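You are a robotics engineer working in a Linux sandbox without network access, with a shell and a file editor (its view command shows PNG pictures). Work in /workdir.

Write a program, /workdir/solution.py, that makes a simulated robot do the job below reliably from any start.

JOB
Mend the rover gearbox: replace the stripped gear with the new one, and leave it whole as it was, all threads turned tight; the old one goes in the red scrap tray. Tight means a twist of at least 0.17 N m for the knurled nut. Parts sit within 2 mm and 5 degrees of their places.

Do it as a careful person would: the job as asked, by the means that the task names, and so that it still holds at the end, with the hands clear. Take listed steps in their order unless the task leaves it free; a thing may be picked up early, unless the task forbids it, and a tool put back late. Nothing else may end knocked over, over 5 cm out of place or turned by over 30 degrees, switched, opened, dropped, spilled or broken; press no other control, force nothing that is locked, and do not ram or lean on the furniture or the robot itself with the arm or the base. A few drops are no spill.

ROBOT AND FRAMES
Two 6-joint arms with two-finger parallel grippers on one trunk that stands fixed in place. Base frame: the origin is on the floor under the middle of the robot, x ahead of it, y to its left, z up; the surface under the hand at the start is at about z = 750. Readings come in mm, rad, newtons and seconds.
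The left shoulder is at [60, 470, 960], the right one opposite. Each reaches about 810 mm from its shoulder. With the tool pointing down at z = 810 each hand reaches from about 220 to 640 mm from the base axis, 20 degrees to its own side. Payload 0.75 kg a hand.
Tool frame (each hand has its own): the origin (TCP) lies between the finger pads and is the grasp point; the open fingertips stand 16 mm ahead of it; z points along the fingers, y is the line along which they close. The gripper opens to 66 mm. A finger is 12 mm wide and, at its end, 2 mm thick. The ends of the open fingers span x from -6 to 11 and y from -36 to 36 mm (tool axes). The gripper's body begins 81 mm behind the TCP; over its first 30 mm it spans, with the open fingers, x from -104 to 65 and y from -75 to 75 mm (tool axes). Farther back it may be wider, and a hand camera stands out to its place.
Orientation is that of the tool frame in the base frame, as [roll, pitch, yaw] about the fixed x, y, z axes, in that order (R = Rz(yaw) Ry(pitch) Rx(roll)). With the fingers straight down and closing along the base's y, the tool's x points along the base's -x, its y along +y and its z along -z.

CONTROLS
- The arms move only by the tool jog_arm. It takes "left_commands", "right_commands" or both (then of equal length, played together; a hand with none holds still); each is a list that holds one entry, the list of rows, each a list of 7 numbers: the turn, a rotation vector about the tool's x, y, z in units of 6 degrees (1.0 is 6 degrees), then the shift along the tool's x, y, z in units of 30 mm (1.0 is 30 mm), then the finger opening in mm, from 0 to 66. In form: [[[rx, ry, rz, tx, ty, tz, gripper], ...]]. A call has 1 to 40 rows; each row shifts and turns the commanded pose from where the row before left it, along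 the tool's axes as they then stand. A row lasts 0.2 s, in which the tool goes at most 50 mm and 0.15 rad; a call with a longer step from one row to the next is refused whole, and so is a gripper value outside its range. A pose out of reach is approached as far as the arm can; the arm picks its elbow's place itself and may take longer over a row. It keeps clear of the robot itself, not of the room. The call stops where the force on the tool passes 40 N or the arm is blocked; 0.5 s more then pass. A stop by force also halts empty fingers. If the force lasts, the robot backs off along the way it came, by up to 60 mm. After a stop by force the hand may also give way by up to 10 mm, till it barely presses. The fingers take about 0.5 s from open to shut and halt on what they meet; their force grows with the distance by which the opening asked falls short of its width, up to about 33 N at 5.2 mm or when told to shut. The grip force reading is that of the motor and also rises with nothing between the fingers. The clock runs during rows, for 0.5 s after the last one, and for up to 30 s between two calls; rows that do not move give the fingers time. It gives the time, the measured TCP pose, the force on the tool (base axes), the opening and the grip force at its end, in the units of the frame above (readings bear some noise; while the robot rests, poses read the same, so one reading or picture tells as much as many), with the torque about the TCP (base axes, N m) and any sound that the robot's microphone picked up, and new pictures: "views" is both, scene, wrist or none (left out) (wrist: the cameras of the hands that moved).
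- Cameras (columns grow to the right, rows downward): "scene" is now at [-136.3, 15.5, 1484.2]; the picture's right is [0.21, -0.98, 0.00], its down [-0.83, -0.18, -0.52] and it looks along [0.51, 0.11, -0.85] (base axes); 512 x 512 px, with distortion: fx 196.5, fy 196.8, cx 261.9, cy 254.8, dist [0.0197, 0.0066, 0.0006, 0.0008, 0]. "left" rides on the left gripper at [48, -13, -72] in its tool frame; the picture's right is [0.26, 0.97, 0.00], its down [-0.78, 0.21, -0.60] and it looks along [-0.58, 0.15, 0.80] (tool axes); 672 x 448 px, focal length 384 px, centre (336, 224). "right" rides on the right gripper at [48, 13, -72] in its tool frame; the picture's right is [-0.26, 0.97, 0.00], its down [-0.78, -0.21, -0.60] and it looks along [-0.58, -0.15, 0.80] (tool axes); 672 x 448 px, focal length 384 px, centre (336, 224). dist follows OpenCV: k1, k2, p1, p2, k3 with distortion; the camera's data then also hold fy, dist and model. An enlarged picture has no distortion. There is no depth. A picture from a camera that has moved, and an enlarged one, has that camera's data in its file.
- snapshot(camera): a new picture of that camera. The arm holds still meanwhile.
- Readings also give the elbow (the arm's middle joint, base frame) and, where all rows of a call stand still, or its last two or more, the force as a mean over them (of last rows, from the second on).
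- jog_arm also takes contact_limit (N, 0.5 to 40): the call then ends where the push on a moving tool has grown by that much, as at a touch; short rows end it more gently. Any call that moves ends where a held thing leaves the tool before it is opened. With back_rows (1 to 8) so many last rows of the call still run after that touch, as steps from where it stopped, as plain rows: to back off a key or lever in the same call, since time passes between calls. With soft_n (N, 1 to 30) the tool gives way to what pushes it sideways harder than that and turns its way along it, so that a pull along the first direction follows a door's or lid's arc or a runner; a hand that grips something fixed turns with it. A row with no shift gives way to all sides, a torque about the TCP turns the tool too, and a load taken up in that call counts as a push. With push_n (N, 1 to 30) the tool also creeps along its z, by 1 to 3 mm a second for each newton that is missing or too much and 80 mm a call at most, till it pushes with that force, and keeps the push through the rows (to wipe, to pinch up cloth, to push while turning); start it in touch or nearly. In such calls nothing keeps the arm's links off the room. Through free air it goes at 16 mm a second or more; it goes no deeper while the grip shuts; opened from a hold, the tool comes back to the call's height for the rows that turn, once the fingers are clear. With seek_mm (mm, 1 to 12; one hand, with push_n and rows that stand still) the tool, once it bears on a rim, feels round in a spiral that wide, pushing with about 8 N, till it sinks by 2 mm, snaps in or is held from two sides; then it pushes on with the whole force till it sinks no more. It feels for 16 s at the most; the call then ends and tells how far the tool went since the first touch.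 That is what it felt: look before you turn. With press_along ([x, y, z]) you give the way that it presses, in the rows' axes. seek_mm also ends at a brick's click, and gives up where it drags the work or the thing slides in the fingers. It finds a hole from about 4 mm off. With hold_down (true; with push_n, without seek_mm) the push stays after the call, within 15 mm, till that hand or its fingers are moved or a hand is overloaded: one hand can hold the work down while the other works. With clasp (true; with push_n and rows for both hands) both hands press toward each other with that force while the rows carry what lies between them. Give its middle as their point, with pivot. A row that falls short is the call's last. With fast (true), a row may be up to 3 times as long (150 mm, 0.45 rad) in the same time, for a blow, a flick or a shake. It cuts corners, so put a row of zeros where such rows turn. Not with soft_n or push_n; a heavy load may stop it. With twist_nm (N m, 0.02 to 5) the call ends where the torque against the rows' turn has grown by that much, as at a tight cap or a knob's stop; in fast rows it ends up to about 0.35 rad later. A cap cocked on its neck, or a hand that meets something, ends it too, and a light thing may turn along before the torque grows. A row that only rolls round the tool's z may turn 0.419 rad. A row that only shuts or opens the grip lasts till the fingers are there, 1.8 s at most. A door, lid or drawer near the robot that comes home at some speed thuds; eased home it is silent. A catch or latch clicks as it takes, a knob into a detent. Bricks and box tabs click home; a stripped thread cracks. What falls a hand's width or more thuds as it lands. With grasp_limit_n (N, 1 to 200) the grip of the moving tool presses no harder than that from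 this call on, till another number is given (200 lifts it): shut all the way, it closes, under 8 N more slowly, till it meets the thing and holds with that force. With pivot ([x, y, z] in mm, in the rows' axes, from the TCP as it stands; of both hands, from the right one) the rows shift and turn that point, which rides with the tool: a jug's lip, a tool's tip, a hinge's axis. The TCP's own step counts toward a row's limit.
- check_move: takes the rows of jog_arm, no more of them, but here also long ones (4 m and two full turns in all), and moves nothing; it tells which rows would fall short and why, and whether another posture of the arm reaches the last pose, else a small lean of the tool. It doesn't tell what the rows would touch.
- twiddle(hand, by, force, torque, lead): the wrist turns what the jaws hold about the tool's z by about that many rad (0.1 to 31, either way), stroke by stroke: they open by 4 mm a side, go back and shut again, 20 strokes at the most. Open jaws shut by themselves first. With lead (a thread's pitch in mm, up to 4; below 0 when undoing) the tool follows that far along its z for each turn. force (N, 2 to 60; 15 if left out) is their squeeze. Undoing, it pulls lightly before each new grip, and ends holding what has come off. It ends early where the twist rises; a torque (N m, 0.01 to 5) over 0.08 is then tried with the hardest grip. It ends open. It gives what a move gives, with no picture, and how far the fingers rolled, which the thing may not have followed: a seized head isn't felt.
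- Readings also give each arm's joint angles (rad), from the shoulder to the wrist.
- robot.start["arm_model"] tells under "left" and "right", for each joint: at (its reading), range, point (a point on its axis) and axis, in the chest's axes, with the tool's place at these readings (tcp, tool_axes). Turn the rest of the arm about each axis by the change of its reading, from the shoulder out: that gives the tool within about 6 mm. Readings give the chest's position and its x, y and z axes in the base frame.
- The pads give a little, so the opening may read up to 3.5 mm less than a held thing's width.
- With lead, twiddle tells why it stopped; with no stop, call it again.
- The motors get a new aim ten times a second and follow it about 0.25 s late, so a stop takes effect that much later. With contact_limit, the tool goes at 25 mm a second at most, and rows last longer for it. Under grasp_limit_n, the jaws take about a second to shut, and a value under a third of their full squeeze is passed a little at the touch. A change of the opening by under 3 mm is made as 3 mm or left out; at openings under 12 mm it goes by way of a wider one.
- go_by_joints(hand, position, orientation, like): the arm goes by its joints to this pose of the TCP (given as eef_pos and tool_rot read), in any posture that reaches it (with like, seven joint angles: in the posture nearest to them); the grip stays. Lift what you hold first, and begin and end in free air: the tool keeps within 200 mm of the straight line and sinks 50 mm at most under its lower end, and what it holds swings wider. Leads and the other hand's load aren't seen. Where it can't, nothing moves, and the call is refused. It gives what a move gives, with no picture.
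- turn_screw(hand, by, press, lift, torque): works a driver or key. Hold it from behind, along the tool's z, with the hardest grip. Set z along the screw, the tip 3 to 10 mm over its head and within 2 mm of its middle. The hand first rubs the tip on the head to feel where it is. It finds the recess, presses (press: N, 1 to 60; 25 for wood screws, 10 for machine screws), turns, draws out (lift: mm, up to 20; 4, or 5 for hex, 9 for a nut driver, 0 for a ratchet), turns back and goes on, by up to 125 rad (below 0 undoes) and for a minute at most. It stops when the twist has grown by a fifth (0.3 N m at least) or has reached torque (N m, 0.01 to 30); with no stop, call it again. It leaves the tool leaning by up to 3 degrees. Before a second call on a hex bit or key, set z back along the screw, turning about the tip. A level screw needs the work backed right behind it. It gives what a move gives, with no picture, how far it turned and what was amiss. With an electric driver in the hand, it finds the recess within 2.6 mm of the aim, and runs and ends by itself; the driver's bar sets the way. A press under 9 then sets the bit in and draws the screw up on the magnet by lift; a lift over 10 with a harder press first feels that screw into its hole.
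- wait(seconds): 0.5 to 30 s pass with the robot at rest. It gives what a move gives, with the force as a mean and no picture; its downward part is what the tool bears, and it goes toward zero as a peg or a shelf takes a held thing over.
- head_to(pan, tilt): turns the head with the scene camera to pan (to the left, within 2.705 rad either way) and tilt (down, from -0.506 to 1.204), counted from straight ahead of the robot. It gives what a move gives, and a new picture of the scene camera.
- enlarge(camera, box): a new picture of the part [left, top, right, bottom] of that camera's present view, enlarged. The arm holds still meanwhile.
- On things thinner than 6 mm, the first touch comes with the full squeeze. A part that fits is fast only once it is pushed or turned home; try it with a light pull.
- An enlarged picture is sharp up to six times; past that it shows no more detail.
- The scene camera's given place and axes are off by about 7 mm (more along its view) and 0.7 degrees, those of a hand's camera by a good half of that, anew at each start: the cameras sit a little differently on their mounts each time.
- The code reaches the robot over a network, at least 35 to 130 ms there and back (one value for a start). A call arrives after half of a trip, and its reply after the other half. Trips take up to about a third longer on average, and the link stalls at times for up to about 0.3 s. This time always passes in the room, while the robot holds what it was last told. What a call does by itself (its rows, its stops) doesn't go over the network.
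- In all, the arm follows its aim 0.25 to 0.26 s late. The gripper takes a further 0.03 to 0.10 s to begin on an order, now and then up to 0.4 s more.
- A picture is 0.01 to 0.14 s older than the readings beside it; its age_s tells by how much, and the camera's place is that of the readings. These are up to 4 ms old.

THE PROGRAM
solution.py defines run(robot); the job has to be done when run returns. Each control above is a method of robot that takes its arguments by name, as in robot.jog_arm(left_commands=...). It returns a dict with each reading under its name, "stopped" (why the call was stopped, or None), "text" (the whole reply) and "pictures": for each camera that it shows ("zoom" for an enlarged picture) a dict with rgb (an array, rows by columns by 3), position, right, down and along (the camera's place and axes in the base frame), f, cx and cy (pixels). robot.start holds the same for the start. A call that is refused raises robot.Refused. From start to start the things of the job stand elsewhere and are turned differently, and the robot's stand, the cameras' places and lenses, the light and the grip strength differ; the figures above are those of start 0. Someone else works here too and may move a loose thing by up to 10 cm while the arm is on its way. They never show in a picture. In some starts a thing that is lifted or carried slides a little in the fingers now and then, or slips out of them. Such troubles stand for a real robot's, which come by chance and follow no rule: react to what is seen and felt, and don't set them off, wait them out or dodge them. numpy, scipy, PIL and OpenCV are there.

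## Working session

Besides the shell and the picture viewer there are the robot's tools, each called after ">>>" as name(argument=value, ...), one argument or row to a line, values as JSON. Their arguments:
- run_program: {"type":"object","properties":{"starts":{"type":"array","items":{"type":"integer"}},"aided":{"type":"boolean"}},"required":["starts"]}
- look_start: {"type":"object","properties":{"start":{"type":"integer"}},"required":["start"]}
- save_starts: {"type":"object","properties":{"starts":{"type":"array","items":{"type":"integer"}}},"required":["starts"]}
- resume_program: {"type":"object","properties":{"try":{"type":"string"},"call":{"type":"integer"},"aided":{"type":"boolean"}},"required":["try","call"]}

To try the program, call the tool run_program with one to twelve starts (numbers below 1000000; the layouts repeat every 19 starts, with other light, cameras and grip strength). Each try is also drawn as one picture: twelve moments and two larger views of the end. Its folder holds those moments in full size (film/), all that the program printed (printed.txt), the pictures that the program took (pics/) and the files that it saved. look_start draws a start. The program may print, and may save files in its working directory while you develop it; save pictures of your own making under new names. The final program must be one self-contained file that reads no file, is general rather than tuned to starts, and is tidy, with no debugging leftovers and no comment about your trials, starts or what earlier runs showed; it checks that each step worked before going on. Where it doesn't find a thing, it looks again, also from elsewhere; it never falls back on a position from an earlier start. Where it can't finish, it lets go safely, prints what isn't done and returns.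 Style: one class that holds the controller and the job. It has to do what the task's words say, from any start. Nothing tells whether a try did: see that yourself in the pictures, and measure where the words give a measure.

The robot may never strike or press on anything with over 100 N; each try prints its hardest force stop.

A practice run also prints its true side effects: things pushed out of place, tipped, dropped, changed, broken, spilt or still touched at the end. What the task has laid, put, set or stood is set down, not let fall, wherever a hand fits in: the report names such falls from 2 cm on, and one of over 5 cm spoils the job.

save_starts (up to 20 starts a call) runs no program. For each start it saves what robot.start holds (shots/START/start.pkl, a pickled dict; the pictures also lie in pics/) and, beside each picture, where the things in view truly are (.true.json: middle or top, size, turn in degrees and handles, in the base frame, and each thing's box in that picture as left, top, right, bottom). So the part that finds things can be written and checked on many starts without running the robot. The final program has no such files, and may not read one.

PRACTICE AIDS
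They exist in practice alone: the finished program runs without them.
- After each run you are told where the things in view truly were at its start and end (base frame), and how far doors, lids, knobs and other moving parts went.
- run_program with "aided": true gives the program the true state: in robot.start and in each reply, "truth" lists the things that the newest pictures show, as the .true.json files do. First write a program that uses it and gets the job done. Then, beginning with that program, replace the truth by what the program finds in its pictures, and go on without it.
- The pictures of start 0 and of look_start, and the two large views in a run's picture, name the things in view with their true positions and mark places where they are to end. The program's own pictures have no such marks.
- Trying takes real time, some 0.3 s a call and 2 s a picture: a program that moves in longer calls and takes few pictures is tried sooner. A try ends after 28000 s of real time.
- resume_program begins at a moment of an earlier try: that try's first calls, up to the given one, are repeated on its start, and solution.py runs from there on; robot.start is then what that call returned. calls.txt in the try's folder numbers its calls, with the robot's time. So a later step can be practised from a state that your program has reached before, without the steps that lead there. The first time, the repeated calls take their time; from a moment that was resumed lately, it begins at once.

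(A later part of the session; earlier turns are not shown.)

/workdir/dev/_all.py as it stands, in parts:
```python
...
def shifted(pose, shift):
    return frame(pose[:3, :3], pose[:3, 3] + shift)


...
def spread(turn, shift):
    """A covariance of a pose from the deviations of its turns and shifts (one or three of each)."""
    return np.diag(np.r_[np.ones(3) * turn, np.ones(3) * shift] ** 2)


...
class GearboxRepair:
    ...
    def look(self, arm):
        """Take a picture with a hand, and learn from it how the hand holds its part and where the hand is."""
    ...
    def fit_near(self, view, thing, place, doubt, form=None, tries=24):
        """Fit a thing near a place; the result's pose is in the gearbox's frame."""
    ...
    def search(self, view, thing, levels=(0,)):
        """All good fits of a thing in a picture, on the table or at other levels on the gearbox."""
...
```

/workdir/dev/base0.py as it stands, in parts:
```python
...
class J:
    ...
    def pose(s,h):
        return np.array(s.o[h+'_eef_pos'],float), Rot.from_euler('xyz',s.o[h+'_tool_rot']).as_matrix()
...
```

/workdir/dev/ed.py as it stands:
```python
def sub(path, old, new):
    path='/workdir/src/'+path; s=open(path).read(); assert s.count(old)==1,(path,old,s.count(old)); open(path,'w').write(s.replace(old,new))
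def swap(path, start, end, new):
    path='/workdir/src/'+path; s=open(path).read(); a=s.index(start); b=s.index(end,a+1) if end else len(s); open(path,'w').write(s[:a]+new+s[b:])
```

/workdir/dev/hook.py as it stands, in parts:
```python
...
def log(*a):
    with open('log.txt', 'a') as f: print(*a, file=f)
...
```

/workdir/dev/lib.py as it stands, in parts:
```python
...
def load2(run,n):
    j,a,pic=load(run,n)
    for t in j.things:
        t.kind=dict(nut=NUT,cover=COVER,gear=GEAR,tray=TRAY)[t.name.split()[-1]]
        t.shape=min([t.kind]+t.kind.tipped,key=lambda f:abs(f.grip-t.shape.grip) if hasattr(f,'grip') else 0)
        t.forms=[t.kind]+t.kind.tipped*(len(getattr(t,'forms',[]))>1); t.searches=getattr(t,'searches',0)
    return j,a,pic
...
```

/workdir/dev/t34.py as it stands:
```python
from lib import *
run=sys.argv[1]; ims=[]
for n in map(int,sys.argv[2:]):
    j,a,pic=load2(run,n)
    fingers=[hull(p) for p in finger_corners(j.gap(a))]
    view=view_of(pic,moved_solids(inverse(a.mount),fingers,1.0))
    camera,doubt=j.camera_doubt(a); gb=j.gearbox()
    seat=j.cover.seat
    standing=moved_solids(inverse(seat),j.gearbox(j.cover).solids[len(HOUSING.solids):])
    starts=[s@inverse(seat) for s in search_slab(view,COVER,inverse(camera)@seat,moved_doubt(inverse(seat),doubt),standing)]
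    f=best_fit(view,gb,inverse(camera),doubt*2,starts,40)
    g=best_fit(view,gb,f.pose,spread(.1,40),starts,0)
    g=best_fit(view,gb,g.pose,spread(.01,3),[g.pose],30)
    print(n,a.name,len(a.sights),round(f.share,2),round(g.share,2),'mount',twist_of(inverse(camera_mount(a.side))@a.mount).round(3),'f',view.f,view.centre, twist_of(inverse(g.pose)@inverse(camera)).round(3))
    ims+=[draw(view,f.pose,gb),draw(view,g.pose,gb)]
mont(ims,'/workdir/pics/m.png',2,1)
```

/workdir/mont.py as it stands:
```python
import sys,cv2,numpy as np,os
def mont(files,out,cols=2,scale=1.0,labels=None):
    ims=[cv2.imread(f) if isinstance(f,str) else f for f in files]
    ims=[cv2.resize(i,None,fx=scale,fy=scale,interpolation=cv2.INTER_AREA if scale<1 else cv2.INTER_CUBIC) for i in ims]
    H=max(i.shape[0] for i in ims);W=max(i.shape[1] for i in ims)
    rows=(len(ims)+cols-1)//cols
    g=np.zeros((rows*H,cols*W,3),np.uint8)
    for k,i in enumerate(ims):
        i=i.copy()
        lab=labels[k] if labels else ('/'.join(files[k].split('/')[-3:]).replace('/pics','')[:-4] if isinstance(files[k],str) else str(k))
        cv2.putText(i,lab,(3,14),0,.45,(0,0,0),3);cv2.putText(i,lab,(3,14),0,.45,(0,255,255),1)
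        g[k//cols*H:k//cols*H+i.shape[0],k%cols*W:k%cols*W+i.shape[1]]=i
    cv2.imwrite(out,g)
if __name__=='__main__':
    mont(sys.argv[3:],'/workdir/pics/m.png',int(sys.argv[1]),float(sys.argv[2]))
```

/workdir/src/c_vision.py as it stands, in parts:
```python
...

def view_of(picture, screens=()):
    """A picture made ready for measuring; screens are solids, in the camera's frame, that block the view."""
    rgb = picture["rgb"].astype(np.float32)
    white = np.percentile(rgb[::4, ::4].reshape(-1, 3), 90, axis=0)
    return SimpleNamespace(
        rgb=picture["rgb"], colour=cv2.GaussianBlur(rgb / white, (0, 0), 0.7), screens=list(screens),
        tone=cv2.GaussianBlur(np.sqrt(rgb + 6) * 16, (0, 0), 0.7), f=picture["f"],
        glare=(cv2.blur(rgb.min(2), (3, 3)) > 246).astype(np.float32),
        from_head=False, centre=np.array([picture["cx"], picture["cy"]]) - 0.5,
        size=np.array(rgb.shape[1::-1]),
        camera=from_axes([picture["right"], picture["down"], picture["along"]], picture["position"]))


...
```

View /workdir/pics/m.png

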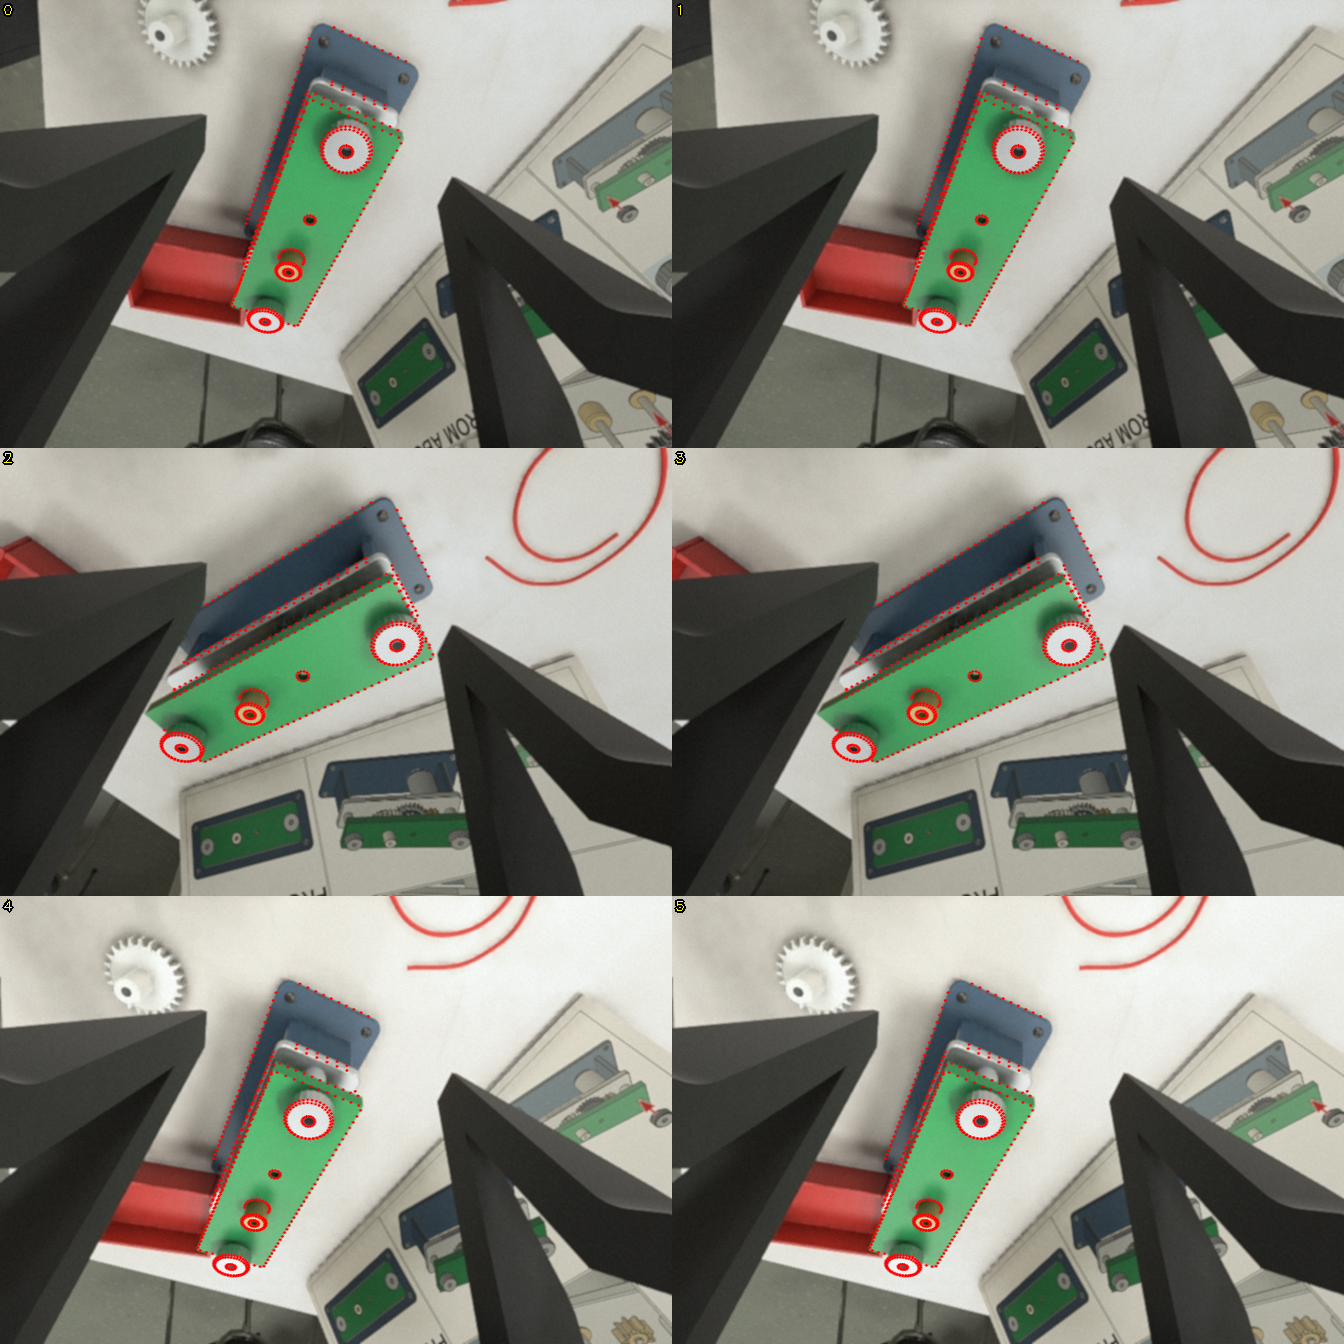

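```bash
cd /workdir/dev; cat > t35.py <<'EOF'
from lib import *
import re
def blur_of(rgb):
    g=rgb.astype(np.float32).mean(2); G=[]
    for s in (0.7,2.0):
        b=cv2.GaussianBlur(g,(0,0),s); G.append(np.hypot(cv2.Sobel(b,-1,1,0,ksize=1),cv2.Sobel(b,-1,0,1,ksize=1)))
    top=G[1]>np.percentile(G[1],99); R=np.median(cv2.dilate(G[0],np.ones((3,3)))[top]/cv2.dilate(G[1],np.ones((3,3)))[top])
    hp=g-cv2.GaussianBlur(g,(0,0),1.0); bright=(g>150)&(g<245)
    return np.sqrt(max(0,(4-R*R*.49)/(R*R-1))), 1.48*np.median(np.abs(hp[bright]))
if __name__=='__main__':
  out=[]
  for d in sorted(glob.glob('/workdir/runs/0[1-3]*')):
    r=int(d.split('/')[-1][:3])
    if r not in (17,18,19,27,34,35,36): continue
    for n in ('left','right'):
        fs=sorted(glob.glob(d+f'/pics/*_{n}.png'))[:4]
        if len(fs)<2: continue
        b=np.array([blur_of(cv2.imread(f)) for f in fs])
        try: sh=[float(m) for m in re.findall(r'sight %s \S+ \d+ (\S+)'%n[0],open(d+'/log.txt').read())]
        except Exception: sh=[]
        out.append((np.median(b[:,0]),d.split('/')[-1],n,b[:,0].round(2),round(np.median(b[:,1]),1),sh[:2],np.round(np.percentile(sh,[10,50]),2) if sh else ''))
  for o in sorted(out,key=lambda o:-o[0]): print(round(o[0],2),*o[1:])
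EOF
export OMP_NUM_THREADS=1 OPENBLAS_NUM_THREADS=1; python3 t35.py | awk 'NR<=26 || NR%5==0'
```

```text
1.07 036_start121 left [1.11 1.07 1.07 1.07] 1.1 [0.43, 0.36] [0.31 0.33]
1.07 035_start121 left [1.11 1.07 1.07 1.07] 1.1 [] 
1.01 027_start101 left [1.02 1.01 1.01 1.  ] 1.4 [0.41, 0.35] [0.  0.5]
1.0 019_start62 left [1.04 1.   0.99 1.01] 1.2 [0.42, 0.36] [0.01 0.59]
0.99 035_start118 right [1.   0.98 1.   0.96] 0.5 [] 
0.96 027_start104 left [0.98 0.96 0.93 0.97] 1.9 [0.46, 0.36] [0.   0.48]
0.94 027_start106 right [0.97 0.94 0.95 0.94] 0.9 [0.4, 0.36] [0.  0.4]
0.94 035_start119 right [0.94 0.94 0.96 0.94] 1.8 [] 
0.93 035_start120 right [0.92 0.93 0.94 0.93] 0.6 [] 
0.92 017_start44 left [0.94 0.93 0.92 0.92] 1.0 [0.5, 0.42] [0.   0.42]
0.91 035_start118 left [0.91 0.91 0.9  0.91] 1.1 [] 
0.91 035_start123 right [0.92 0.9  0.91 0.9 ] 1.1 [] 
0.89 027_start109 left [0.9  0.88 0.88 0.91] 0.7 [0.41, 0.39] [0.   0.56]
0.89 027_start109 right [0.89 0.88 0.91 0.88] 1.1 [0.41, 0.38] [0.39 0.41]
0.89 019_start58 right [0.91 0.84 0.88 0.89] 1.7 [0.46, 0.4] [0.   0.48]
0.86 035_start126 left [0.89 0.87 0.86 0.83] 1.7 [] 
0.86 019_start74 left [0.87 0.86 0.87 0.86] 0.9 [0.47, 0.36] [0.   0.58]
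0.83 027_start102 left [0.84 0.83 0.81 0.82] 0.6 [0.48, 0.37] [0.   0.55]
0.81 019_start60 left [0.81 0.81 0.79 0.81] 0.7 [0.46, 0.38] [0.   0.51]
0.8 017_start44 right [0.81 0.79 0.8 ] 0.7 [0.55, 0.48] [0.49 0.52]
0.8 027_start100 right [0.8 0.8 0.8 0.8] 0.8 [0.48, 0.4] [0.34 0.46]
0.79 019_start47 left [0.79 0.78 0.76 0.8 ] 1.9 [0.45, 0.41] [0.   0.51]
0.78 019_start61 left [0.79 0.76 0.78 0.79] 1.6 [0.47, 0.45] [0.   0.52]
0.78 027_start61 left [0.79 0.76 0.77 0.79] 1.6 [0.47, 0.46] [0.   0.51]
0.78 035_start126 right [0.79 0.77 0.8  0.76] 2.3 [] 
0.77 034_start114 right [0.82 0.76 0.77 0.77] 1.2 [0.48, 0.42] [0.   0.44]
0.74 027_start56 left [0.74 0.74 0.74 0.75] 1.8 [0.41, 0.44] [0.   0.53]
0.68 017_start45 right [0.7  0.68 0.67] 0.9 [0.5, 0.48] [0.48 0.49]
0.65 019_start47 right [0.65 0.66 0.65] 1.0 [0.42, 0.5] [0.43 0.46]
0.63 027_start105 right [0.68 0.62 0.65 0.61] 1.4 [0.53, 0.44] [0.36 0.5 ]
0.6 019_start62 right [0.64 0.58 0.6  0.6 ] 1.4 [0.5, 0.45] [0.   0.48]
0.59 019_start52 left [0.59 0.61 0.59 0.57] 0.6 [0.52, 0.44] [0.   0.59]
0.56 019_start60 right [0.58 0.55 0.56 0.56] 1.4 [0.49, 0.45] [0.   0.49]
0.51 034_start110 left [0.52 0.49 0.51 0.51] 1.2 [0.52, 0.46] [0.   0.52]
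0.48 019_start54 right [0.52 0.47 0.49 0.47] 1.2 [0.59, 0.48] [0.5  0.59]
0.45 018_start48 left [0.46 0.43 0.45 0.47] 1.1 [0.58, 0.55] [0.   0.56]
0.44 027_start104 right [0.46 0.37 0.44 0.43] 0.9 [0.54, 0.5] [0.51 0.54]
0.41 034_start113 left [0.41 0.38 0.51 0.41] 1.2 [0.55, 0.56] [0.   0.64]
0.36 018_start55 right [0.42 0.32 0.36] 0.6 [0.59, 0.53] [0.54 0.56]
0.28 019_start58 left [0.29 0.27 0.29 0.25] 1.8 [0.66, 0.56] [0.  0.6]
0.22 034_start110 right [0.23 0.19 0.21 0.3 ] 1.7 [0.58, 0.51] [0.52 0.58]
```

```bash
cd /workdir; cat > /tmp/p.py <<'EOF'
import sys; sys.path.insert(0,'/workdir/dev')
from ed import *
sub('c_vision.py','''def view_of(picture''','''def blur_of(rgb):
    """The variance of a picture's blur, from how much its strongest edges soften when it is blurred further."""
    blurred = [cv2.GaussianBlur(rgb.mean(2), (0, 0), width) for width in (0.7, 2.0)]
    fine, coarse = (cv2.dilate(np.hypot(*np.gradient(grey)), np.ones((3, 3))) + 1e-3 for grey in blurred)
    ratio = max(1.2, np.median((fine / coarse)[coarse >= np.percentile(coarse, 98)]) ** 2)
    return (2.0 ** 2 - ratio * 0.7 ** 2) / (ratio - 1)


def toned(rgb):
    """A picture with its grain smoothed and with edges about equally sharp from any camera."""
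    tone = cv2.GaussianBlur(np.sqrt(rgb + 6) * 16, (0, 0), 0.7)
    return tone + SHARP * np.clip(blur_of(rgb) - 0.3, 0, 1.2) * (tone - cv2.GaussianBlur(tone, (0, 0), 1.5))


def view_of(picture''')
sub('c_vision.py','''        tone=cv2.GaussianBlur(np.sqrt(rgb + 6) * 16, (0, 0), 0.7), f=picture["f"],
        glare=(cv2.blur(rgb.min(2), (3, 3)) > 246).astype(np.float32),
''','''        tone=toned(rgb), f=picture["f"], glare=(cv2.blur(rgb.min(2), (3, 3)) > 246).astype(np.float32),
''')
EOF
python3 /tmp/p.py; cd dev; cat > t36.py <<'EOF'
import lib
from lib import *
import re,copy
rec=[]
_b=lib.best_fit
def bf(view,part,*a,**k):
    f=_b(view,part,*a,**k); rec.append((part,f,f.pose.copy())); return f
lib.best_fit=bf
for run,side in [a.split(':') for a in sys.argv[1:]]:
    log=open(f'/workdir/runs/{run}/log.txt').read(); res={}
    ns=[int(n) for n in re.findall(r'^(\d+)  sight '+side,log,re.M)]
    for n in ns[::2]:
        m=re.search(r'^%d  fit (\D+?) (OK|--)'%n,log,re.M); row={}
        for S in (0,.5,1.0):
            lib.SHARP=S; j,a,pic=load2(run,n); j.call=lambda *x,**k:{'pictures':{a.name:pic}}
            rec.clear(); held=a.held; view=j.look(a)
            if rec[-1][1].support>20: row.setdefault('anchor',[]).append(rec[-1][1].share)
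            if held: row.setdefault('hold '+held.name.split()[-1],[]).append(rec[-2][1].share)
            if m and '/' not in m[1]:
                t=[t for t in j.things if t.name==m[1]][0]
                f=j.fit_near(view,t,t.pose,spread((.008,.008,.1),(3,3,3))); row.setdefault('fit '+t.name.split()[-1],[]).append(f.share)
                if t.kind.round:
                    f=j.fit_near(view,t,shifted(t.pose,(25,-20,0)),spread((.008,.008,.1),(3,3,3))); row.setdefault('false '+t.name.split()[-1],[]).append(f.share)
        for k,v in row.items():
            if len(v)==3: res.setdefault(k,[]).append(v)
    print(run,side,'blur',np.sqrt(max(0,blur_of(pic['rgb'].astype(np.float32)))).round(2))
    for k,v in sorted(res.items()): v=np.array(v); print('   ',k,len(v),'min' if 'false' not in k else 'max',(v.max(0) if 'false' in k else v.min(0)).round(2),'median',np.median(v,0).round(2))
EOF
export OMP_NUM_THREADS=1 OPENBLAS_NUM_THREADS=1; (python3 t36.py 036_start121:l 027_start101:l 027_start106:r > /tmp/a.txt 2>&1 &  python3 t36.py 027_start104:l 034_start113:l > /tmp/b.txt 2>&1; wait); cat /tmp/a.txt /tmp/b.txt
```

```text
036_start121 l blur 1.12
    anchor 5 min [0.3  0.31 0.33] median [0.35 0.37 0.38]
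027_start101 l blur 1.03
    anchor 33 min [0.4  0.42 0.42] median [0.51 0.54 0.55]
    false gear 5 max [0.12 0.12 0.13] median [0.07 0.08 0.09]
    false nut 22 max [0.14 0.16 0.19] median [0.09 0.1  0.1 ]
    fit cover 4 min [0.54 0.57 0.57] median [0.65 0.66 0.67]
    fit gear 5 min [0. 0. 0.] median [0.4  0.42 0.44]
    fit nut 22 min [0.42 0.44 0.45] median [0.57 0.58 0.59]
    fit tray 1 min [0.96 0.97 0.95] median [0.96 0.97 0.95]
    hold cover 2 min [0.56 0.57 0.58] median [0.56 0.58 0.59]
    hold gear 2 min [0.47 0.48 0.49] median [0.47 0.48 0.49]
    hold nut 5 min [0.41 0.44 0.46] median [0.51 0.52 0.53]
027_start106 r blur 1.05
    anchor 4 min [0.4 0.4 0.4] median [0.45 0.44 0.45]
    false gear 4 max [0.14 0.15 0.16] median [0.09 0.1  0.11]
    fit gear 4 min [0.31 0.32 0.34] median [0.43 0.44 0.45]
    fit tray 1 min [0.94 0.93 0.93] median [0.94 0.93 0.93]
    hold gear 1 min [0.48 0.51 0.52] median [0.48 0.51 0.52]
027_start104 l blur 1.0
    anchor 29 min [0.37 0.38 0.4 ] median [0.48 0.5  0.52]
    false gear 5 max [0.12 0.13 0.13] median [0.1  0.1  0.12]
    false nut 19 max [0.13 0.14 0.15] median [0.08 0.1  0.11]
    fit cover 4 min [0.48 0.49 0.5 ] median [0.63 0.66 0.67]
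    fit gear 5 min [0. 0. 0.] median [0.46 0.48 0.5 ]
    fit nut 19 min [0.44 0.46 0.46] median [0.55 0.56 0.56]
    fit tray 1 min [0.9 0.9 0.9] median [0.9 0.9 0.9]
    hold cover 2 min [0.53 0.55 0.56] median [0.53 0.55 0.57]
    hold gear 2 min [0.45 0.46 0.47] median [0.47 0.49 0.5 ]
    hold nut 4 min [0.42 0.45 0.47] median [0.54 0.55 0.55]
034_start113 l blur 0.5
    anchor 19 min [0.5 0.5 0.5] median [0.64 0.64 0.64]
    false nut 14 max [0.13 0.13 0.13] median [0.08 0.08 0.08]
    fit cover 2 min [0.65 0.65 0.65] median [0.73 0.73 0.73]
    fit nut 14 min [0.6 0.6 0.6] median [0.66 0.66 0.66]
    hold cover 3 min [0.69 0.69 0.69] median [0.71 0.7  0.71]
    hold nut 3 min [0.52 0.52 0.52] median [0.54 0.55 0.54]
```

```bash
cd /workdir; python3 - <<'EOF'
import re,glob,numpy as np
rows=[]
for f in sorted(glob.glob('runs/0[123]*/log.txt')):
    r=int(f[5:8])
    if r<17: continue
    for m in re.finditer(r'^(\d+)  sight (.) (OK|--) (\d+) (\S+) (\[.*?\]) (\[.*?\]) maha (\S+)',open(f).read(),re.M):
        rows.append((f[5:-8],m[1],m[3],int(m[4]),float(m[5]),m[6],m[7],float(m[8])))
print(len(rows))
for r in sorted([r for r in rows if r[2]=='--' and r[3]>=15 and '036' not in r[0]],key=lambda r:-r[4]): print(*r)
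ok=np.array([(r[3],r[4],r[7]) for r in rows if r[2]=='OK']); print(np.percentile(ok,[0,1,5,50,95,99,100],axis=0))
for kind in ('hold','fit'):
  for name in ('nut','gear','cover','tray'):
    v=[];bad=[]
    for f in sorted(glob.glob('runs/0[123]*/log.txt')):
        if int(f[5:8])<17: continue
        for m in re.finditer(r'^(\d+)  %s [a-z ]*%s (OK|--|FAILED) (\d+) (\S+)'%(kind,name),open(f).read(),re.M):
            (v if m[2]=='OK' else bad).append(float(m[4]))
    if v: print(kind,name,len(v),np.percentile(v,[0,1,5,50]).round(2),'rejected',len(bad),sorted(bad)[-12:])
EOF
```

```text
3347
017_start38 177 -- 27 1.0 [0.17, 0.16, -0.14] [-1.2, 0.4, -0.8] 0.2
017_start40 183 -- 20 1.0 [0.1, -0.1, -0.06] [1.1, 0.3, 1.0] 0.1
018_start46 237 -- 19 1.0 [0.1, 0.09, 0.01] [-0.4, 0.6, -0.5] 0.3
018_start53 229 -- 17 1.0 [-0.05, -0.06, 0.02] [0.4, -0.1, 0.3] 0.1
019_start51 207 -- 18 1.0 [0.06, 0.08, -0.01] [-0.5, 0.2, -0.4] 0.2
034_start111 251 -- 15 1.0 [-0.02, -0.01, 0.02] [0.1, -0.0, 0.1] 0.0
017_start38 186 -- 30 0.99 [0.1, 0.12, -0.03] [-0.8, 0.3, -0.6] 0.1
017_start38 260 -- 15 0.99 [-0.01, 0.02, 0.03] [-0.1, 0.0, -0.1] 0.0
017_start44 152 -- 25 0.99 [-0.1, -0.08, 0.11] [0.6, -0.2, 0.4] 0.1
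018_start46 158 -- 18 0.99 [0.03, 0.07, 0.16] [-0.1, 0.5, -0.3] 0.1
018_start48 232 -- 19 0.99 [0.05, 0.05, -0.03] [-0.3, 0.1, -0.3] 0.1
018_start48 234 -- 18 0.99 [0.02, -0.06, -0.03] [0.4, 0.5, 0.3] 0.3
018_start53 221 -- 15 0.99 [0.0, 0.02, 0.01] [-0.1, 0.0, -0.1] 0.0
019_start47 234 -- 17 0.99 [-0.05, -0.12, 0.02] [0.7, -0.2, 0.5] 0.3
019_start47 242 -- 17 0.99 [0.02, 0.04, -0.02] [-0.3, 0.1, -0.2] 0.1
019_start49 224 -- 16 0.99 [0.06, 0.07, -0.02] [-0.5, 0.2, -0.4] 0.2
019_start50 145 -- 16 0.99 [-0.03, 0.01, 0.06] [0.0, -0.0, 0.0] 0.0
019_start51 211 -- 20 0.99 [0.02, 0.03, 0.01] [-0.2, 0.1, -0.2] 0.0
019_start52 186 -- 17 0.99 [-0.4, -0.44, 0.27] [2.9, -1.2, 2.0] 1.2
019_start54 156 -- 20 0.99 [0.06, 0.04, -0.07] [-0.3, 0.1, -0.2] 0.1
019_start60 247 -- 16 0.99 [-0.01, -0.01, -0.0] [0.1, -0.0, 0.1] 0.0
019_start74 229 -- 15 0.99 [0.05, 0.03, -0.03] [-0.4, 0.1, -0.4] 0.1
027_start101 229 -- 18 0.99 [0.01, 0.02, 0.01] [-0.2, -0.0, 0.0] 0.0
027_start102 228 -- 15 0.99 [0.02, 0.02, -0.01] [-0.1, 0.0, -0.1] 0.0
027_start103 164 -- 15 0.99 [0.02, 0.04, 0.25] [0.5, 0.7, -0.3] 0.2
027_start103 221 -- 17 0.99 [0.08, -0.0, 0.09] [0.8, 0.7, -0.3] 0.5
027_start103 249 -- 16 0.99 [0.05, 0.05, -0.01] [-0.4, 0.2, -0.3] 0.1
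027_start106 236 -- 17 0.99 [0.0, 0.02, 0.02] [-0.1, 0.0, -0.1] 0.0
027_start107 157 -- 16 0.99 [-0.08, -0.04, 0.09] [0.3, -0.2, 0.3] 0.0
027_start109 223 -- 15 0.99 [-0.06, -0.09, -0.02] [0.3, -0.4, 0.5] 0.3
030_start52 341 -- 17 0.99 [-0.03, -0.02, 0.07] [0.3, 0.1, 0.2] 0.2
034_start112 267 -- 17 0.99 [-0.01, 0.0, 0.08] [0.4, 0.2, -0.1] 0.2
034_start114 229 -- 16 0.99 [0.04, 0.06, 0.01] [-0.4, 0.2, -0.3] 0.1
017_start38 206 -- 18 0.98 [-0.05, -0.03, 0.01] [0.2, -0.1, 0.5] 0.0
019_start50 169 -- 18 0.98 [0.26, -0.32, -0.03] [2.4, 1.0, 2.1] 0.4
019_start58 248 -- 15 0.98 [-0.04, -0.01, 0.06] [0.2, -0.0, 0.1] 0.1
019_start74 255 -- 16 0.98 [-0.06, -0.04, 0.09] [0.6, -0.0, 0.3] 0.3
027_start100 244 -- 17 0.98 [-0.01, 0.01, 0.0] [-0.3, -0.1, 0.0] 0.1
027_start100 262 -- 17 0.98 [0.03, 0.04, 0.01] [-0.3, 0.1, -0.2] 0.1
027_start101 260 -- 15 0.98 [-0.03, -0.01, 0.04] [0.1, -0.1, 0.0] 0.0
027_start104 246 -- 16 0.98 [0.05, 0.12, -0.01] [-0.7, 0.2, -0.5] 0.3
027_start107 184 -- 15 0.98 [-0.02, 0.05, -0.13] [0.3, -0.6, -0.3] 0.1
027_start61 233 -- 16 0.98 [0.03, 0.03, -0.06] [-0.5, -0.0, -0.1] 0.2
034_start112 247 -- 15 0.98 [0.04, 0.05, 0.09] [0.3, 0.3, -0.4] 0.3
017_start40 264 -- 29 0.97 [-0.03, -0.03, -0.01] [0.1, -0.0, 0.1] 0.0
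019_start52 225 -- 15 0.97 [0.02, 0.04, 0.05] [-0.1, 0.1, -0.4] 0.1
019_start62 246 -- 16 0.97 [-0.01, -0.02, -0.03] [-0.1, -0.2, 0.2] 0.1
019_start74 250 -- 15 0.97 [-0.11, -0.07, 0.08] [0.8, -0.2, 0.6] 0.5
027_start101 268 -- 15 0.97 [0.05, 0.07, -0.0] [-0.5, 0.2, -0.4] 0.2
027_start103 216 -- 16 0.97 [0.1, 0.01, 0.03] [0.4, 0.7, -0.4] 0.3
027_start106 230 -- 15 0.97 [-0.06, -0.04, 0.07] [0.3, -0.2, 0.2] 0.1
034_start114 235 -- 16 0.97 [-0.02, 0.01, 0.05] [-0.0, -0.0, -0.0] 0.0
019_start52 195 -- 19 0.96 [-0.36, -0.41, 0.22] [2.7, -1.1, 1.9] 1.0
019_start58 189 -- 17 0.96 [0.11, -0.16, -0.28] [2.2, -0.4, 0.6] 0.6
020_start52 378 -- 19 0.96 [-0.0, 0.04, 0.02] [-0.2, -0.0, -0.0] 0.0
019_start58 165 -- 15 0.95 [-0.24, -0.15, -0.0] [0.2, -1.5, 1.2] 0.3
019_start62 238 -- 16 0.95 [-0.06, -0.11, -0.08] [0.1, -0.4, 0.6] 0.4
019_start74 219 -- 20 0.95 [0.01, 0.05, -0.02] [-0.7, -0.1, -0.2] 0.1
027_start61 158 -- 15 0.95 [-0.0, 0.04, -0.07] [-1.0, -0.5, 0.1] 0.2
034_start111 210 -- 17 0.95 [0.01, 0.02, 0.03] [-0.0, 0.2, -0.1] 0.0
018_start48 137 -- 17 0.93 [-0.05, -0.08, 0.38] [-0.8, 1.1, 0.0] 0.4
017_start45 251 -- 29 0.92 [0.05, -0.09, -0.25] [0.6, -0.2, 0.2] 0.7
019_start52 271 -- 15 0.92 [-0.02, -0.02, -0.02] [-0.1, 0.2, 0.7] 0.5
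027_start105 156 -- 17 0.92 [-0.08, 0.03, 0.02] [-0.3, -0.6, -0.6] 0.1
019_start56 334 -- 20 0.87 [0.11, -0.15, -0.02] [1.2, 0.1, 1.2] 0.6
017_start45 157 -- 15 0.86 [-0.15, -0.4, 0.28] [3.9, 0.8, 0.9] 1.5
019_start50 186 -- 16 0.86 [-0.05, -0.04, 0.03] [0.1, -0.2, 0.5] 0.1
027_start100 356 -- 15 0.86 [0.08, -0.11, -0.01] [1.3, 0.2, 0.3] 0.3
017_start40 82 -- 26 0.85 [-0.06, -0.06, -0.13] [-0.1, -1.1, 0.3] 0.1
034_start114 189 -- 15 0.85 [-0.08, -0.03, -0.05] [-0.3, -0.3, 1.1] 0.5
034_start114 181 -- 17 0.82 [-0.07, -0.07, -0.02] [0.3, -0.2, 1.0] 0.4
027_start108 170 -- 19 0.81 [-0.0, -0.05, -0.04] [0.4, -0.1, 0.4] 0.2
027_start106 420 -- 19 0.8 [0.32, -0.15, 0.08] [-0.4, 1.8, 4.3] 2.5
034_start112 207 -- 17 0.8 [0.07, -0.17, 0.1] [0.8, 0.2, 1.0] 0.6
025_start52 461 -- 15 0.79 [0.05, -0.19, -0.06] [0.4, -0.4, 0.8] 0.4
027_start107 200 -- 15 0.79 [-0.02, -0.03, 0.08] [0.1, 0.6, 0.7] 0.6
028_start107 288 -- 19 0.78 [0.06, 0.01, 0.03] [0.6, 0.5, -0.6] 0.7
027_start109 188 -- 19 0.77 [-0.09, -0.03, 0.01] [-0.0, -0.4, 0.8] 0.4
017_start45 192 -- 23 0.76 [-0.04, 0.14, -0.19] [-2.1, -1.2, 0.6] 1.8
019_start62 207 -- 20 0.76 [-0.12, -0.08, 0.07] [1.0, -0.3, 0.7] 0.5
027_start102 180 -- 15 0.76 [-0.09, 0.03, 0.0] [-0.8, -0.2, 1.0] 0.5
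017_start45 181 -- 16 0.74 [-0.18, -0.07, -0.0] [-0.1, -0.8, 1.0] 0.2
019_start50 221 -- 16 0.72 [-0.01, -0.03, 0.02] [0.3, 0.4, -0.0] 0.1
027_start107 290 -- 19 0.72 [-0.02, -0.02, 0.02] [0.2, -0.0, 0.1] 0.0
017_start40 204 -- 26 0.71 [0.06, 0.1, -0.05] [-1.1, 0.0, -0.5] 0.7
027_start100 204 -- 19 0.71 [0.01, 0.03, -0.0] [-0.4, 0.0, -0.3] 0.1
017_start45 291 -- 27 0.7 [0.08, 0.07, 0.02] [-0.5, 0.6, 0.2] 0.9
027_start102 178 -- 15 0.67 [-0.16, -0.03, -0.06] [-0.5, -0.4, 1.2] 0.4
027_start108 278 -- 19 0.66 [0.1, 0.09, 0.12] [-0.3, 0.9, -0.3] 1.1
017_start38 204 -- 30 0.65 [0.06, 0.05, 0.03] [0.1, 0.1, -0.8] 0.2
017_start38 237 -- 22 0.64 [-0.13, -0.12, -0.01] [1.1, -1.8, 1.1] 1.0
017_start40 283 -- 21 0.64 [0.04, 0.01, 0.04] [0.4, 0.2, -1.0] 0.9
017_start38 149 -- 30 0.62 [0.04, 0.02, -0.0] [0.4, 0.3, -0.4] 0.2
027_start103 431 -- 17 0.61 [0.07, -0.2, -0.01] [0.6, 0.4, 2.0] 0.8
017_start40 279 -- 23 0.6 [0.03, 0.03, 0.02] [0.4, -0.2, -1.2] 1.4
017_start45 179 -- 29 0.6 [0.05, -0.03, 0.0] [0.3, 0.3, -0.3] 0.1
017_start38 357 -- 24 0.59 [-0.03, -0.11, -0.0] [0.1, -0.2, 0.8] 0.4
027_start100 301 -- 20 0.59 [-0.07, -0.1, -0.09] [0.1, -0.3, 0.5] 0.4
017_start45 294 -- 21 0.56 [-0.01, -0.11, 0.04] [0.0, 0.5, 1.6] 2.3
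017_start38 240 -- 17 0.55 [0.06, -0.27, 0.16] [-0.4, -0.5, 3.2] 1.5
017_start38 352 -- 26 0.55 [0.12, 0.13, 0.01] [-0.8, 0.5, -0.8] 0.8
017_start44 123 -- 23 0.55 [-0.11, -0.03, 0.15] [1.0, 0.1, -0.0] 1.0
017_start45 174 -- 24 0.55 [0.04, 0.04, 0.04] [0.2, 0.7, -0.1] 0.3
027_start108 307 -- 20 0.55 [0.14, 0.12, 0.18] [-0.4, 1.2, -0.3] 2.3
019_start58 224 -- 16 0.51 [0.12, -0.04, 0.1] [-0.1, 0.8, 0.5] 0.8
019_start60 310 -- 20 0.51 [-0.04, 0.03, -0.09] [0.1, -0.2, -0.4] 0.5
019_start60 316 -- 20 0.51 [-0.01, 0.04, -0.05] [0.3, 0.2, -0.4] 0.5
019_start60 326 -- 19 0.5 [-0.04, -0.04, -0.1] [0.1, -0.1, 0.1] 0.3
019_start60 285 -- 16 0.49 [-0.1, -0.1, -0.09] [0.4, -0.6, 0.5] 0.7
019_start60 321 -- 19 0.49 [-0.03, 0.0, -0.07] [0.3, 0.1, 0.0] 0.4
027_start56 309 -- 17 0.49 [0.1, 0.1, 0.1] [-0.3, 0.4, -0.8] 0.7
017_start45 171 -- 24 0.48 [0.19, 0.07, -0.09] [-0.3, 0.9, -0.8] 1.2
019_start62 421 -- 19 0.48 [-0.25, 0.08, 0.13] [-0.8, -0.6, -0.9] 0.2
034_start112 312 -- 18 0.48 [0.24, 0.18, 0.03] [-1.2, 0.8, -1.3] 2.5
019_start60 299 -- 18 0.47 [-0.07, -0.03, -0.03] [0.5, -0.1, 0.2] 0.4
017_start40 211 -- 18 0.45 [-0.18, -0.2, -0.07] [0.1, -0.3, 2.8] 1.4
019_start60 305 -- 20 0.45 [-0.24, -0.31, -0.06] [1.7, -0.9, 1.8] 4.1
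017_start45 205 -- 27 0.44 [-0.06, -0.21, 0.09] [0.6, -0.2, 0.1] 1.4
034_start112 341 -- 19 0.44 [0.04, -0.12, 0.02] [-0.1, -0.0, 0.1] 0.5
034_start112 346 -- 18 0.44 [0.17, 0.13, 0.04] [-1.0, 0.5, -0.9] 1.5
017_start40 185 -- 25 0.43 [-0.05, -0.09, 0.05] [0.4, -0.5, 0.7] 0.9
017_start40 217 -- 17 0.43 [-0.12, -0.1, 0.06] [-0.0, 0.6, 1.8] 1.3
017_start44 168 -- 15 0.43 [0.16, -0.15, -0.27] [-0.0, -0.3, 0.1] 1.1
034_start112 326 -- 18 0.43 [0.1, 0.08, 0.12] [-0.1, 0.7, -0.2] 0.9
017_start45 233 -- 30 0.42 [0.02, -0.14, 0.07] [0.3, 0.0, -0.5] 1.2
017_start45 236 -- 26 0.42 [-0.13, -0.1, 0.08] [0.1, -0.7, 0.4] 1.1
017_start38 406 -- 30 0.41 [0.07, -0.01, -0.06] [-0.8, -0.0, -0.3] 0.7
017_start45 231 -- 25 0.41 [-0.01, -0.06, 0.14] [0.1, 0.0, -0.8] 1.4
017_start45 603 -- 19 0.41 [0.24, 0.32, -0.2] [-2.7, -0.9, -2.7] 3.8
034_start112 331 -- 17 0.41 [0.16, 0.12, 0.11] [-0.5, 0.9, -0.6] 1.4
017_start38 386 -- 29 0.4 [0.08, 0.01, 0.01] [-0.6, 0.1, -0.2] 0.5
017_start38 373 -- 28 0.39 [0.04, -0.02, -0.01] [-0.4, -0.0, -0.1] 0.3
017_start40 300 -- 25 0.39 [0.07, 0.07, -0.02] [-0.4, -0.2, -1.0] 0.7
017_start45 131 -- 18 0.39 [0.23, 0.39, 0.09] [-1.3, -0.4, -5.4] 4.7
018_start53 175 -- 17 0.39 [-0.03, -0.06, -0.02] [-0.1, 0.0, 0.7] 0.3
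017_start38 379 -- 27 0.38 [0.03, -0.08, 0.0] [-0.0, 0.0, 0.2] 0.2
017_start38 389 -- 26 0.38 [0.04, -0.05, -0.05] [-0.3, -0.0, -0.0] 0.3
017_start38 396 -- 27 0.38 [0.02, -0.09, -0.0] [-0.2, -0.2, 0.3] 0.4
019_start60 14 -- 187 0.38 [-0.15, 0.22, 0.2] [-0.8, 0.6, -0.2] 1.5
027_start104 21 -- 169 0.38 [-0.17, 0.12, 0.16] [2.6, -1.2, 0.0] 0.8
027_start56 400 -- 62 0.38 [0.07, -0.11, -0.09] [0.4, -0.2, 1.1] 0.8
027_start61 19 -- 182 0.38 [-0.03, -0.1, -0.01] [0.6, -1.8, -0.3] 0.9
027_start61 379 -- 83 0.38 [0.2, 0.08, 0.11] [0.2, 0.2, -1.7] 1.9
028_start107 417 -- 47 0.38 [-0.06, 0.16, -0.24] [-0.3, -0.3, -0.0] 2.5
034_start112 351 -- 16 0.38 [0.12, -0.06, 0.04] [-0.3, 0.4, -0.3] 0.9
034_start114 462 -- 84 0.38 [-0.14, -0.04, -0.12] [-0.7, -0.8, 1.2] 1.2
017_start38 401 -- 26 0.37 [0.04, -0.02, -0.04] [-0.7, -0.2, 0.1] 0.6
017_start40 317 -- 23 0.37 [-0.03, -0.05, -0.02] [0.2, -0.6, 0.0] 0.5
017_start44 175 -- 27 0.37 [-0.04, -0.1, -0.03] [0.3, 0.1, 0.6] 0.2
017_start44 182 -- 28 0.37 [-0.04, -0.12, 0.01] [0.7, 0.9, 1.2] 0.9
017_start44 189 -- 29 0.37 [-0.08, -0.15, -0.05] [0.3, -0.6, 0.7] 0.3
017_start44 203 -- 28 0.37 [-0.15, -0.2, -0.04] [0.7, -1.2, 0.9] 1.0
017_start45 81 -- 29 0.37 [-0.0, 0.25, 0.11] [-1.5, 0.1, -2.6] 0.7
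017_start45 329 -- 26 0.37 [0.08, 0.04, 0.09] [-0.3, 0.8, 0.3] 1.1
018_start48 126 -- 61 0.37 [-0.01, -0.1, 0.32] [0.1, -0.0, -0.1] 2.9
027_start100 392 -- 56 0.37 [-0.07, 0.0, 0.13] [-0.2, -0.1, -0.7] 0.7
027_start100 400 -- 56 0.37 [0.01, -0.02, 0.14] [-0.6, 0.4, 0.1] 0.5
027_start102 14 -- 191 0.37 [-0.19, 0.04, -0.12] [0.4, 0.2, -0.0] 0.8
027_start104 337 -- 66 0.37 [-0.06, -0.0, 0.11] [-0.5, 0.0, -0.5] 1.2
027_start105 29 -- 91 0.37 [0.09, 0.11, -0.09] [0.5, 0.3, 0.2] 0.4
027_start105 386 -- 57 0.37 [-0.07, 0.08, -0.07] [-0.1, 0.1, -1.2] 1.1
027_start56 442 -- 59 0.37 [0.06, -0.02, 0.15] [0.3, 0.5, -0.1] 1.1
034_start111 514 -- 76 0.37 [-0.02, -0.07, 0.03] [0.8, 0.5, -0.1] 0.6
017_start40 294 -- 23 0.36 [-0.02, -0.04, 0.09] [0.9, -0.1, -0.3] 1.4
017_start40 305 -- 23 0.36 [0.01, 0.0, 0.02] [0.3, -0.1, -0.7] 0.7
017_start40 322 -- 22 0.36 [-0.01, 0.0, 0.03] [0.5, 0.0, -0.5] 0.5
017_start44 210 -- 26 0.36 [-0.06, -0.1, 0.01] [0.7, 0.2, 0.5] 0.2
017_start45 313 -- 26 0.36 [0.11, 0.04, 0.11] [-0.0, 1.2, 0.3] 1.8
017_start45 324 -- 24 0.36 [0.11, 0.07, 0.13] [-0.2, 1.3, 0.0] 1.7
017_start45 335 -- 25 0.36 [0.04, -0.02, 0.06] [-0.0, 0.6, 0.5] 0.7
019_start47 357 -- 65 0.36 [-0.07, -0.08, -0.02] [-0.2, 0.2, -1.2] 3.0
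019_start62 14 -- 190 0.36 [0.01, 0.39, 0.22] [-1.2, 1.1, -0.7] 2.8
019_start62 343 -- 77 0.36 [0.02, 0.13, 0.24] [-1.1, -0.3, -0.3] 3.2
019_start74 14 -- 164 0.36 [-0.13, 0.32, 0.07] [0.0, 0.1, -1.0] 1.4
027_start100 412 -- 55 0.36 [0.05, -0.06, 0.11] [0.2, 0.4, -0.1] 0.7
027_start104 14 -- 180 0.36 [-0.18, 0.1, 0.08] [-0.0, -0.3, -0.4] 0.5
027_start105 417 -- 66 0.36 [-0.17, -0.02, -0.06] [-0.8, 0.5, -1.3] 2.4
027_start106 9 -- 180 0.36 [1.1, -0.5, -0.14] [1.8, 2.3, 6.7] 16.4
034_start110 178 -- 17 0.36 [-0.04, -0.01, -0.01] [-0.2, -0.2, 0.5] 0.2
034_start112 336 -- 15 0.36 [0.1, -0.01, 0.05] [-0.4, 0.5, -0.1] 0.7
017_start45 86 -- 51 0.35 [-0.56, 0.17, -0.13] [-3.3, -8.5, -1.0] 8.7
017_start45 308 -- 26 0.35 [0.02, -0.04, 0.01] [-0.1, 0.5, 1.2] 1.5
027_start100 387 -- 53 0.35 [0.06, -0.02, 0.1] [0.2, 0.4, -0.3] 0.8
027_start101 14 -- 176 0.35 [-0.21, 0.09, 0.03] [0.2, -0.8, -0.0] 0.7
027_start105 359 -- 51 0.35 [0.17, -0.11, -0.05] [0.8, 0.8, 0.0] 2.4
033_start106 441 -- 62 0.35 [-0.05, 0.05, 0.03] [-0.1, 0.6, 0.7] 1.2
033_start106 484 -- 63 0.35 [-0.09, 0.1, 0.08] [0.8, 0.2, -0.3] 1.2
034_start112 456 -- 62 0.35 [-0.12, -0.03, 0.16] [-0.2, 0.1, 0.7] 1.6
017_start44 196 -- 26 0.34 [-0.02, -0.14, -0.02] [0.7, 0.2, -0.1] 0.6
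017_start44 217 -- 26 0.34 [-0.04, -0.07, 0.09] [1.2, 0.7, 0.4] 0.6
017_start45 319 -- 25 0.34 [0.11, 0.07, 0.06] [-0.5, 0.9, 0.2] 1.7
017_start45 468 -- 51 0.34 [-0.06, -0.03, 0.03] [0.2, -0.1, 1.0] 0.6
027_start100 368 -- 51 0.34 [-0.09, 0.08, 0.1] [-0.3, -0.4, -0.5] 0.6
027_start109 19 -- 104 0.34 [0.04, -0.15, -0.09] [-0.2, -0.6, 0.2] 0.3
031_start106 396 -- 77 0.34 [-0.07, 0.22, -0.1] [0.4, -0.4, -0.2] 3.2
031_start106 399 -- 78 0.34 [-0.03, 0.28, -0.01] [0.4, 0.0, -0.8] 2.7
034_start111 519 -- 74 0.34 [-0.07, -0.09, 0.23] [1.0, 0.3, -0.6] 2.4
017_start40 310 -- 21 0.33 [-0.07, -0.07, 0.04] [1.0, -0.3, 0.3] 1.2
017_start44 100 -- 46 0.33 [0.08, 0.13, 0.15] [0.7, 0.6, -0.8] 1.3
017_start44 110 -- 47 0.33 [0.05, 0.09, 0.14] [0.6, 0.3, -0.7] 1.0
017_start45 220 -- 31 0.33 [-0.03, -0.03, 0.12] [-0.2, -0.5, -0.5] 1.1
017_start45 441 -- 45 0.33 [0.11, 0.3, 0.0] [-1.7, -0.9, -3.3] 4.9
017_start45 684 -- 33 0.33 [0.03, -0.01, -0.1] [-0.2, 0.1, -1.5] 2.2
019_start62 21 -- 108 0.33 [0.08, 0.17, 0.01] [-1.5, 0.5, -1.1] 0.5
027_start100 385 -- 51 0.33 [-0.07, 0.22, -0.19] [-0.1, 0.3, -0.6] 3.1
034_start113 493 -- 83 0.33 [0.12, -0.06, 0.04] [0.7, 0.7, 0.1] 2.0
017_start44 117 -- 44 0.32 [-0.07, 0.05, 0.13] [0.4, -0.2, 0.8] 1.2
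017_start45 224 -- 33 0.32 [-0.03, -0.1, 0.11] [0.1, 0.2, 0.4] 0.6
017_start45 249 -- 32 0.32 [-0.11, -0.11, 0.14] [0.4, -0.0, 0.4] 0.9
017_start38 253 -- 21 0.31 [0.17, -0.11, -0.03] [-0.5, -1.4, 2.1] 0.8
017_start40 230 -- 24 0.31 [0.15, 0.17, 0.14] [0.3, 1.5, -0.9] 0.9
017_start45 514 -- 41 0.31 [0.08, -0.01, -0.09] [-0.7, 0.8, -0.3] 2.5
017_start44 105 -- 42 0.3 [0.02, -0.2, -0.16] [-0.5, -0.6, -0.6] 2.6
017_start38 337 -- 19 0.26 [0.05, -0.05, -0.02] [0.9, 0.1, -0.7] 1.6
018_start53 13 -- 124 0.24 [-1.19, 1.48, 0.47] [-3.4, 0.4, -13.0] 22.9
017_start40 260 -- 16 0.23 [0.29, 0.55, -0.01] [-2.5, 0.4, -2.2] 6.7
018_start53 11 -- 102 0.19 [-0.01, 1.03, 0.31] [-7.4, 2.4, -4.5] 13.3
018_start53 9 -- 86 0.18 [0.06, 1.14, 0.84] [-4.7, 6.5, -13.0] 47.5
[[2.00e+01 3.50e-01 0.00e+00]
 [2.10e+01 3.80e-01 0.00e+00]
 [2.40e+01 4.10e-01 1.00e-01]
 [5.80e+01 5.60e-01 6.00e-01]
 [2.17e+02 9.10e-01 2.60e+00]
 [2.86e+02 9.90e-01 5.10e+00]
 [3.40e+02 1.00e+00 2.50e+01]]
hold nut 450 [0.39 0.41 0.46 0.56] rejected 0 []
hold gear 227 [0.37 0.41 0.43 0.5 ] rejected 0 []
hold cover 188 [0.45 0.5  0.54 0.66] rejected 0 []
fit nut 1610 [0.28 0.38 0.48 0.63] rejected 54 [0.44, 0.53, 0.61, 0.62, 0.74, 0.89, 0.9, 0.91, 0.92, 0.92, 0.92, 0.94]
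fit gear 402 [0.28 0.32 0.35 0.48] rejected 259 [0.42, 0.43, 0.43, 0.44, 0.46, 0.47, 0.58, 0.59, 0.72, 0.72, 0.8, 0.9]
fit cover 272 [0.32 0.36 0.42 0.7 ] rejected 2 [0.34, 0.34]
fit tray 271 [0.37 0.38 0.41 0.62] rejected 9 [0.11, 0.15, 0.16, 0.17, 0.19, 0.51, 0.67, 0.68, 0.87]
```

```bash
cd /workdir; grep -E "sight r" runs/027_start106/log.txt | head -6; echo; grep -E "sight r" runs/018_start53/log.txt | head -6; cd dev; export OMP_NUM_THREADS=1 OPENBLAS_NUM_THREADS=1; sed -i 's/^run=sys.argv\[1\]/import lib; lib.SHARP=1.0; run=sys.argv[1]/' t34.py; python3 t34.py 027_start106 7 9
```

```text
7  sight r OK 205 0.4 [-3.66, 0.47, 1.14] [-1.9, 2.5, 5.1] maha 2.5
9  sight r -- 180 0.36 [1.1, -0.5, -0.14] [1.8, 2.3, 6.7] maha 16.4
11  sight r OK 221 0.42 [0.94, -0.85, 0.07] [2.1, 3.3, 6.6] maha 8.3
170  sight r OK 50 0.42 [0.7, -0.54, -0.19] [1.2, 2.2, 5.9] maha 5.3
173  sight r OK 68 0.47 [-0.29, -0.08, 0.17] [-1.7, -3.1, -2.9] maha 7.4
179  sight r OK 22 0.4 [-0.04, 0.06, 0.14] [-1.6, 0.8, -0.0] maha 1.3

7  sight r OK 196 0.53 [4.41, -4.1, 1.19] [4.6, 24.6, -1.7] maha 3.1
9  sight r -- 86 0.18 [0.06, 1.14, 0.84] [-4.7, 6.5, -13.0] maha 47.5
11  sight r -- 102 0.19 [-0.01, 1.03, 0.31] [-7.4, 2.4, -4.5] maha 13.3
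13  sight r -- 124 0.24 [-1.19, 1.48, 0.47] [-3.4, 0.4, -13.0] maha 22.9
15  sight r OK 273 0.56 [-1.85, 1.84, 0.21] [-7.4, -4.0, -13.1] maha 25.0
396  sight r -- 11 1.0 [-0.18, 0.22, 0.13] [-1.3, -0.1, -1.4] maha 0.2
7 right 0 0.4 0.41 mount [-0.005 -0.007 -0.01  -0.933  1.237 -4.822] f 383.6 [335.5 223.5] [ -0.065   0.008   0.02   -5.329 -10.626  -0.481]
9 right 1 0.38 0.39 mount [-0.004 -0.007 -0.01  -0.94   1.302 -4.825] f 383.6 [335.5 223.5] [ 0.019 -0.009 -0.003  3.774  6.091  8.749]
```

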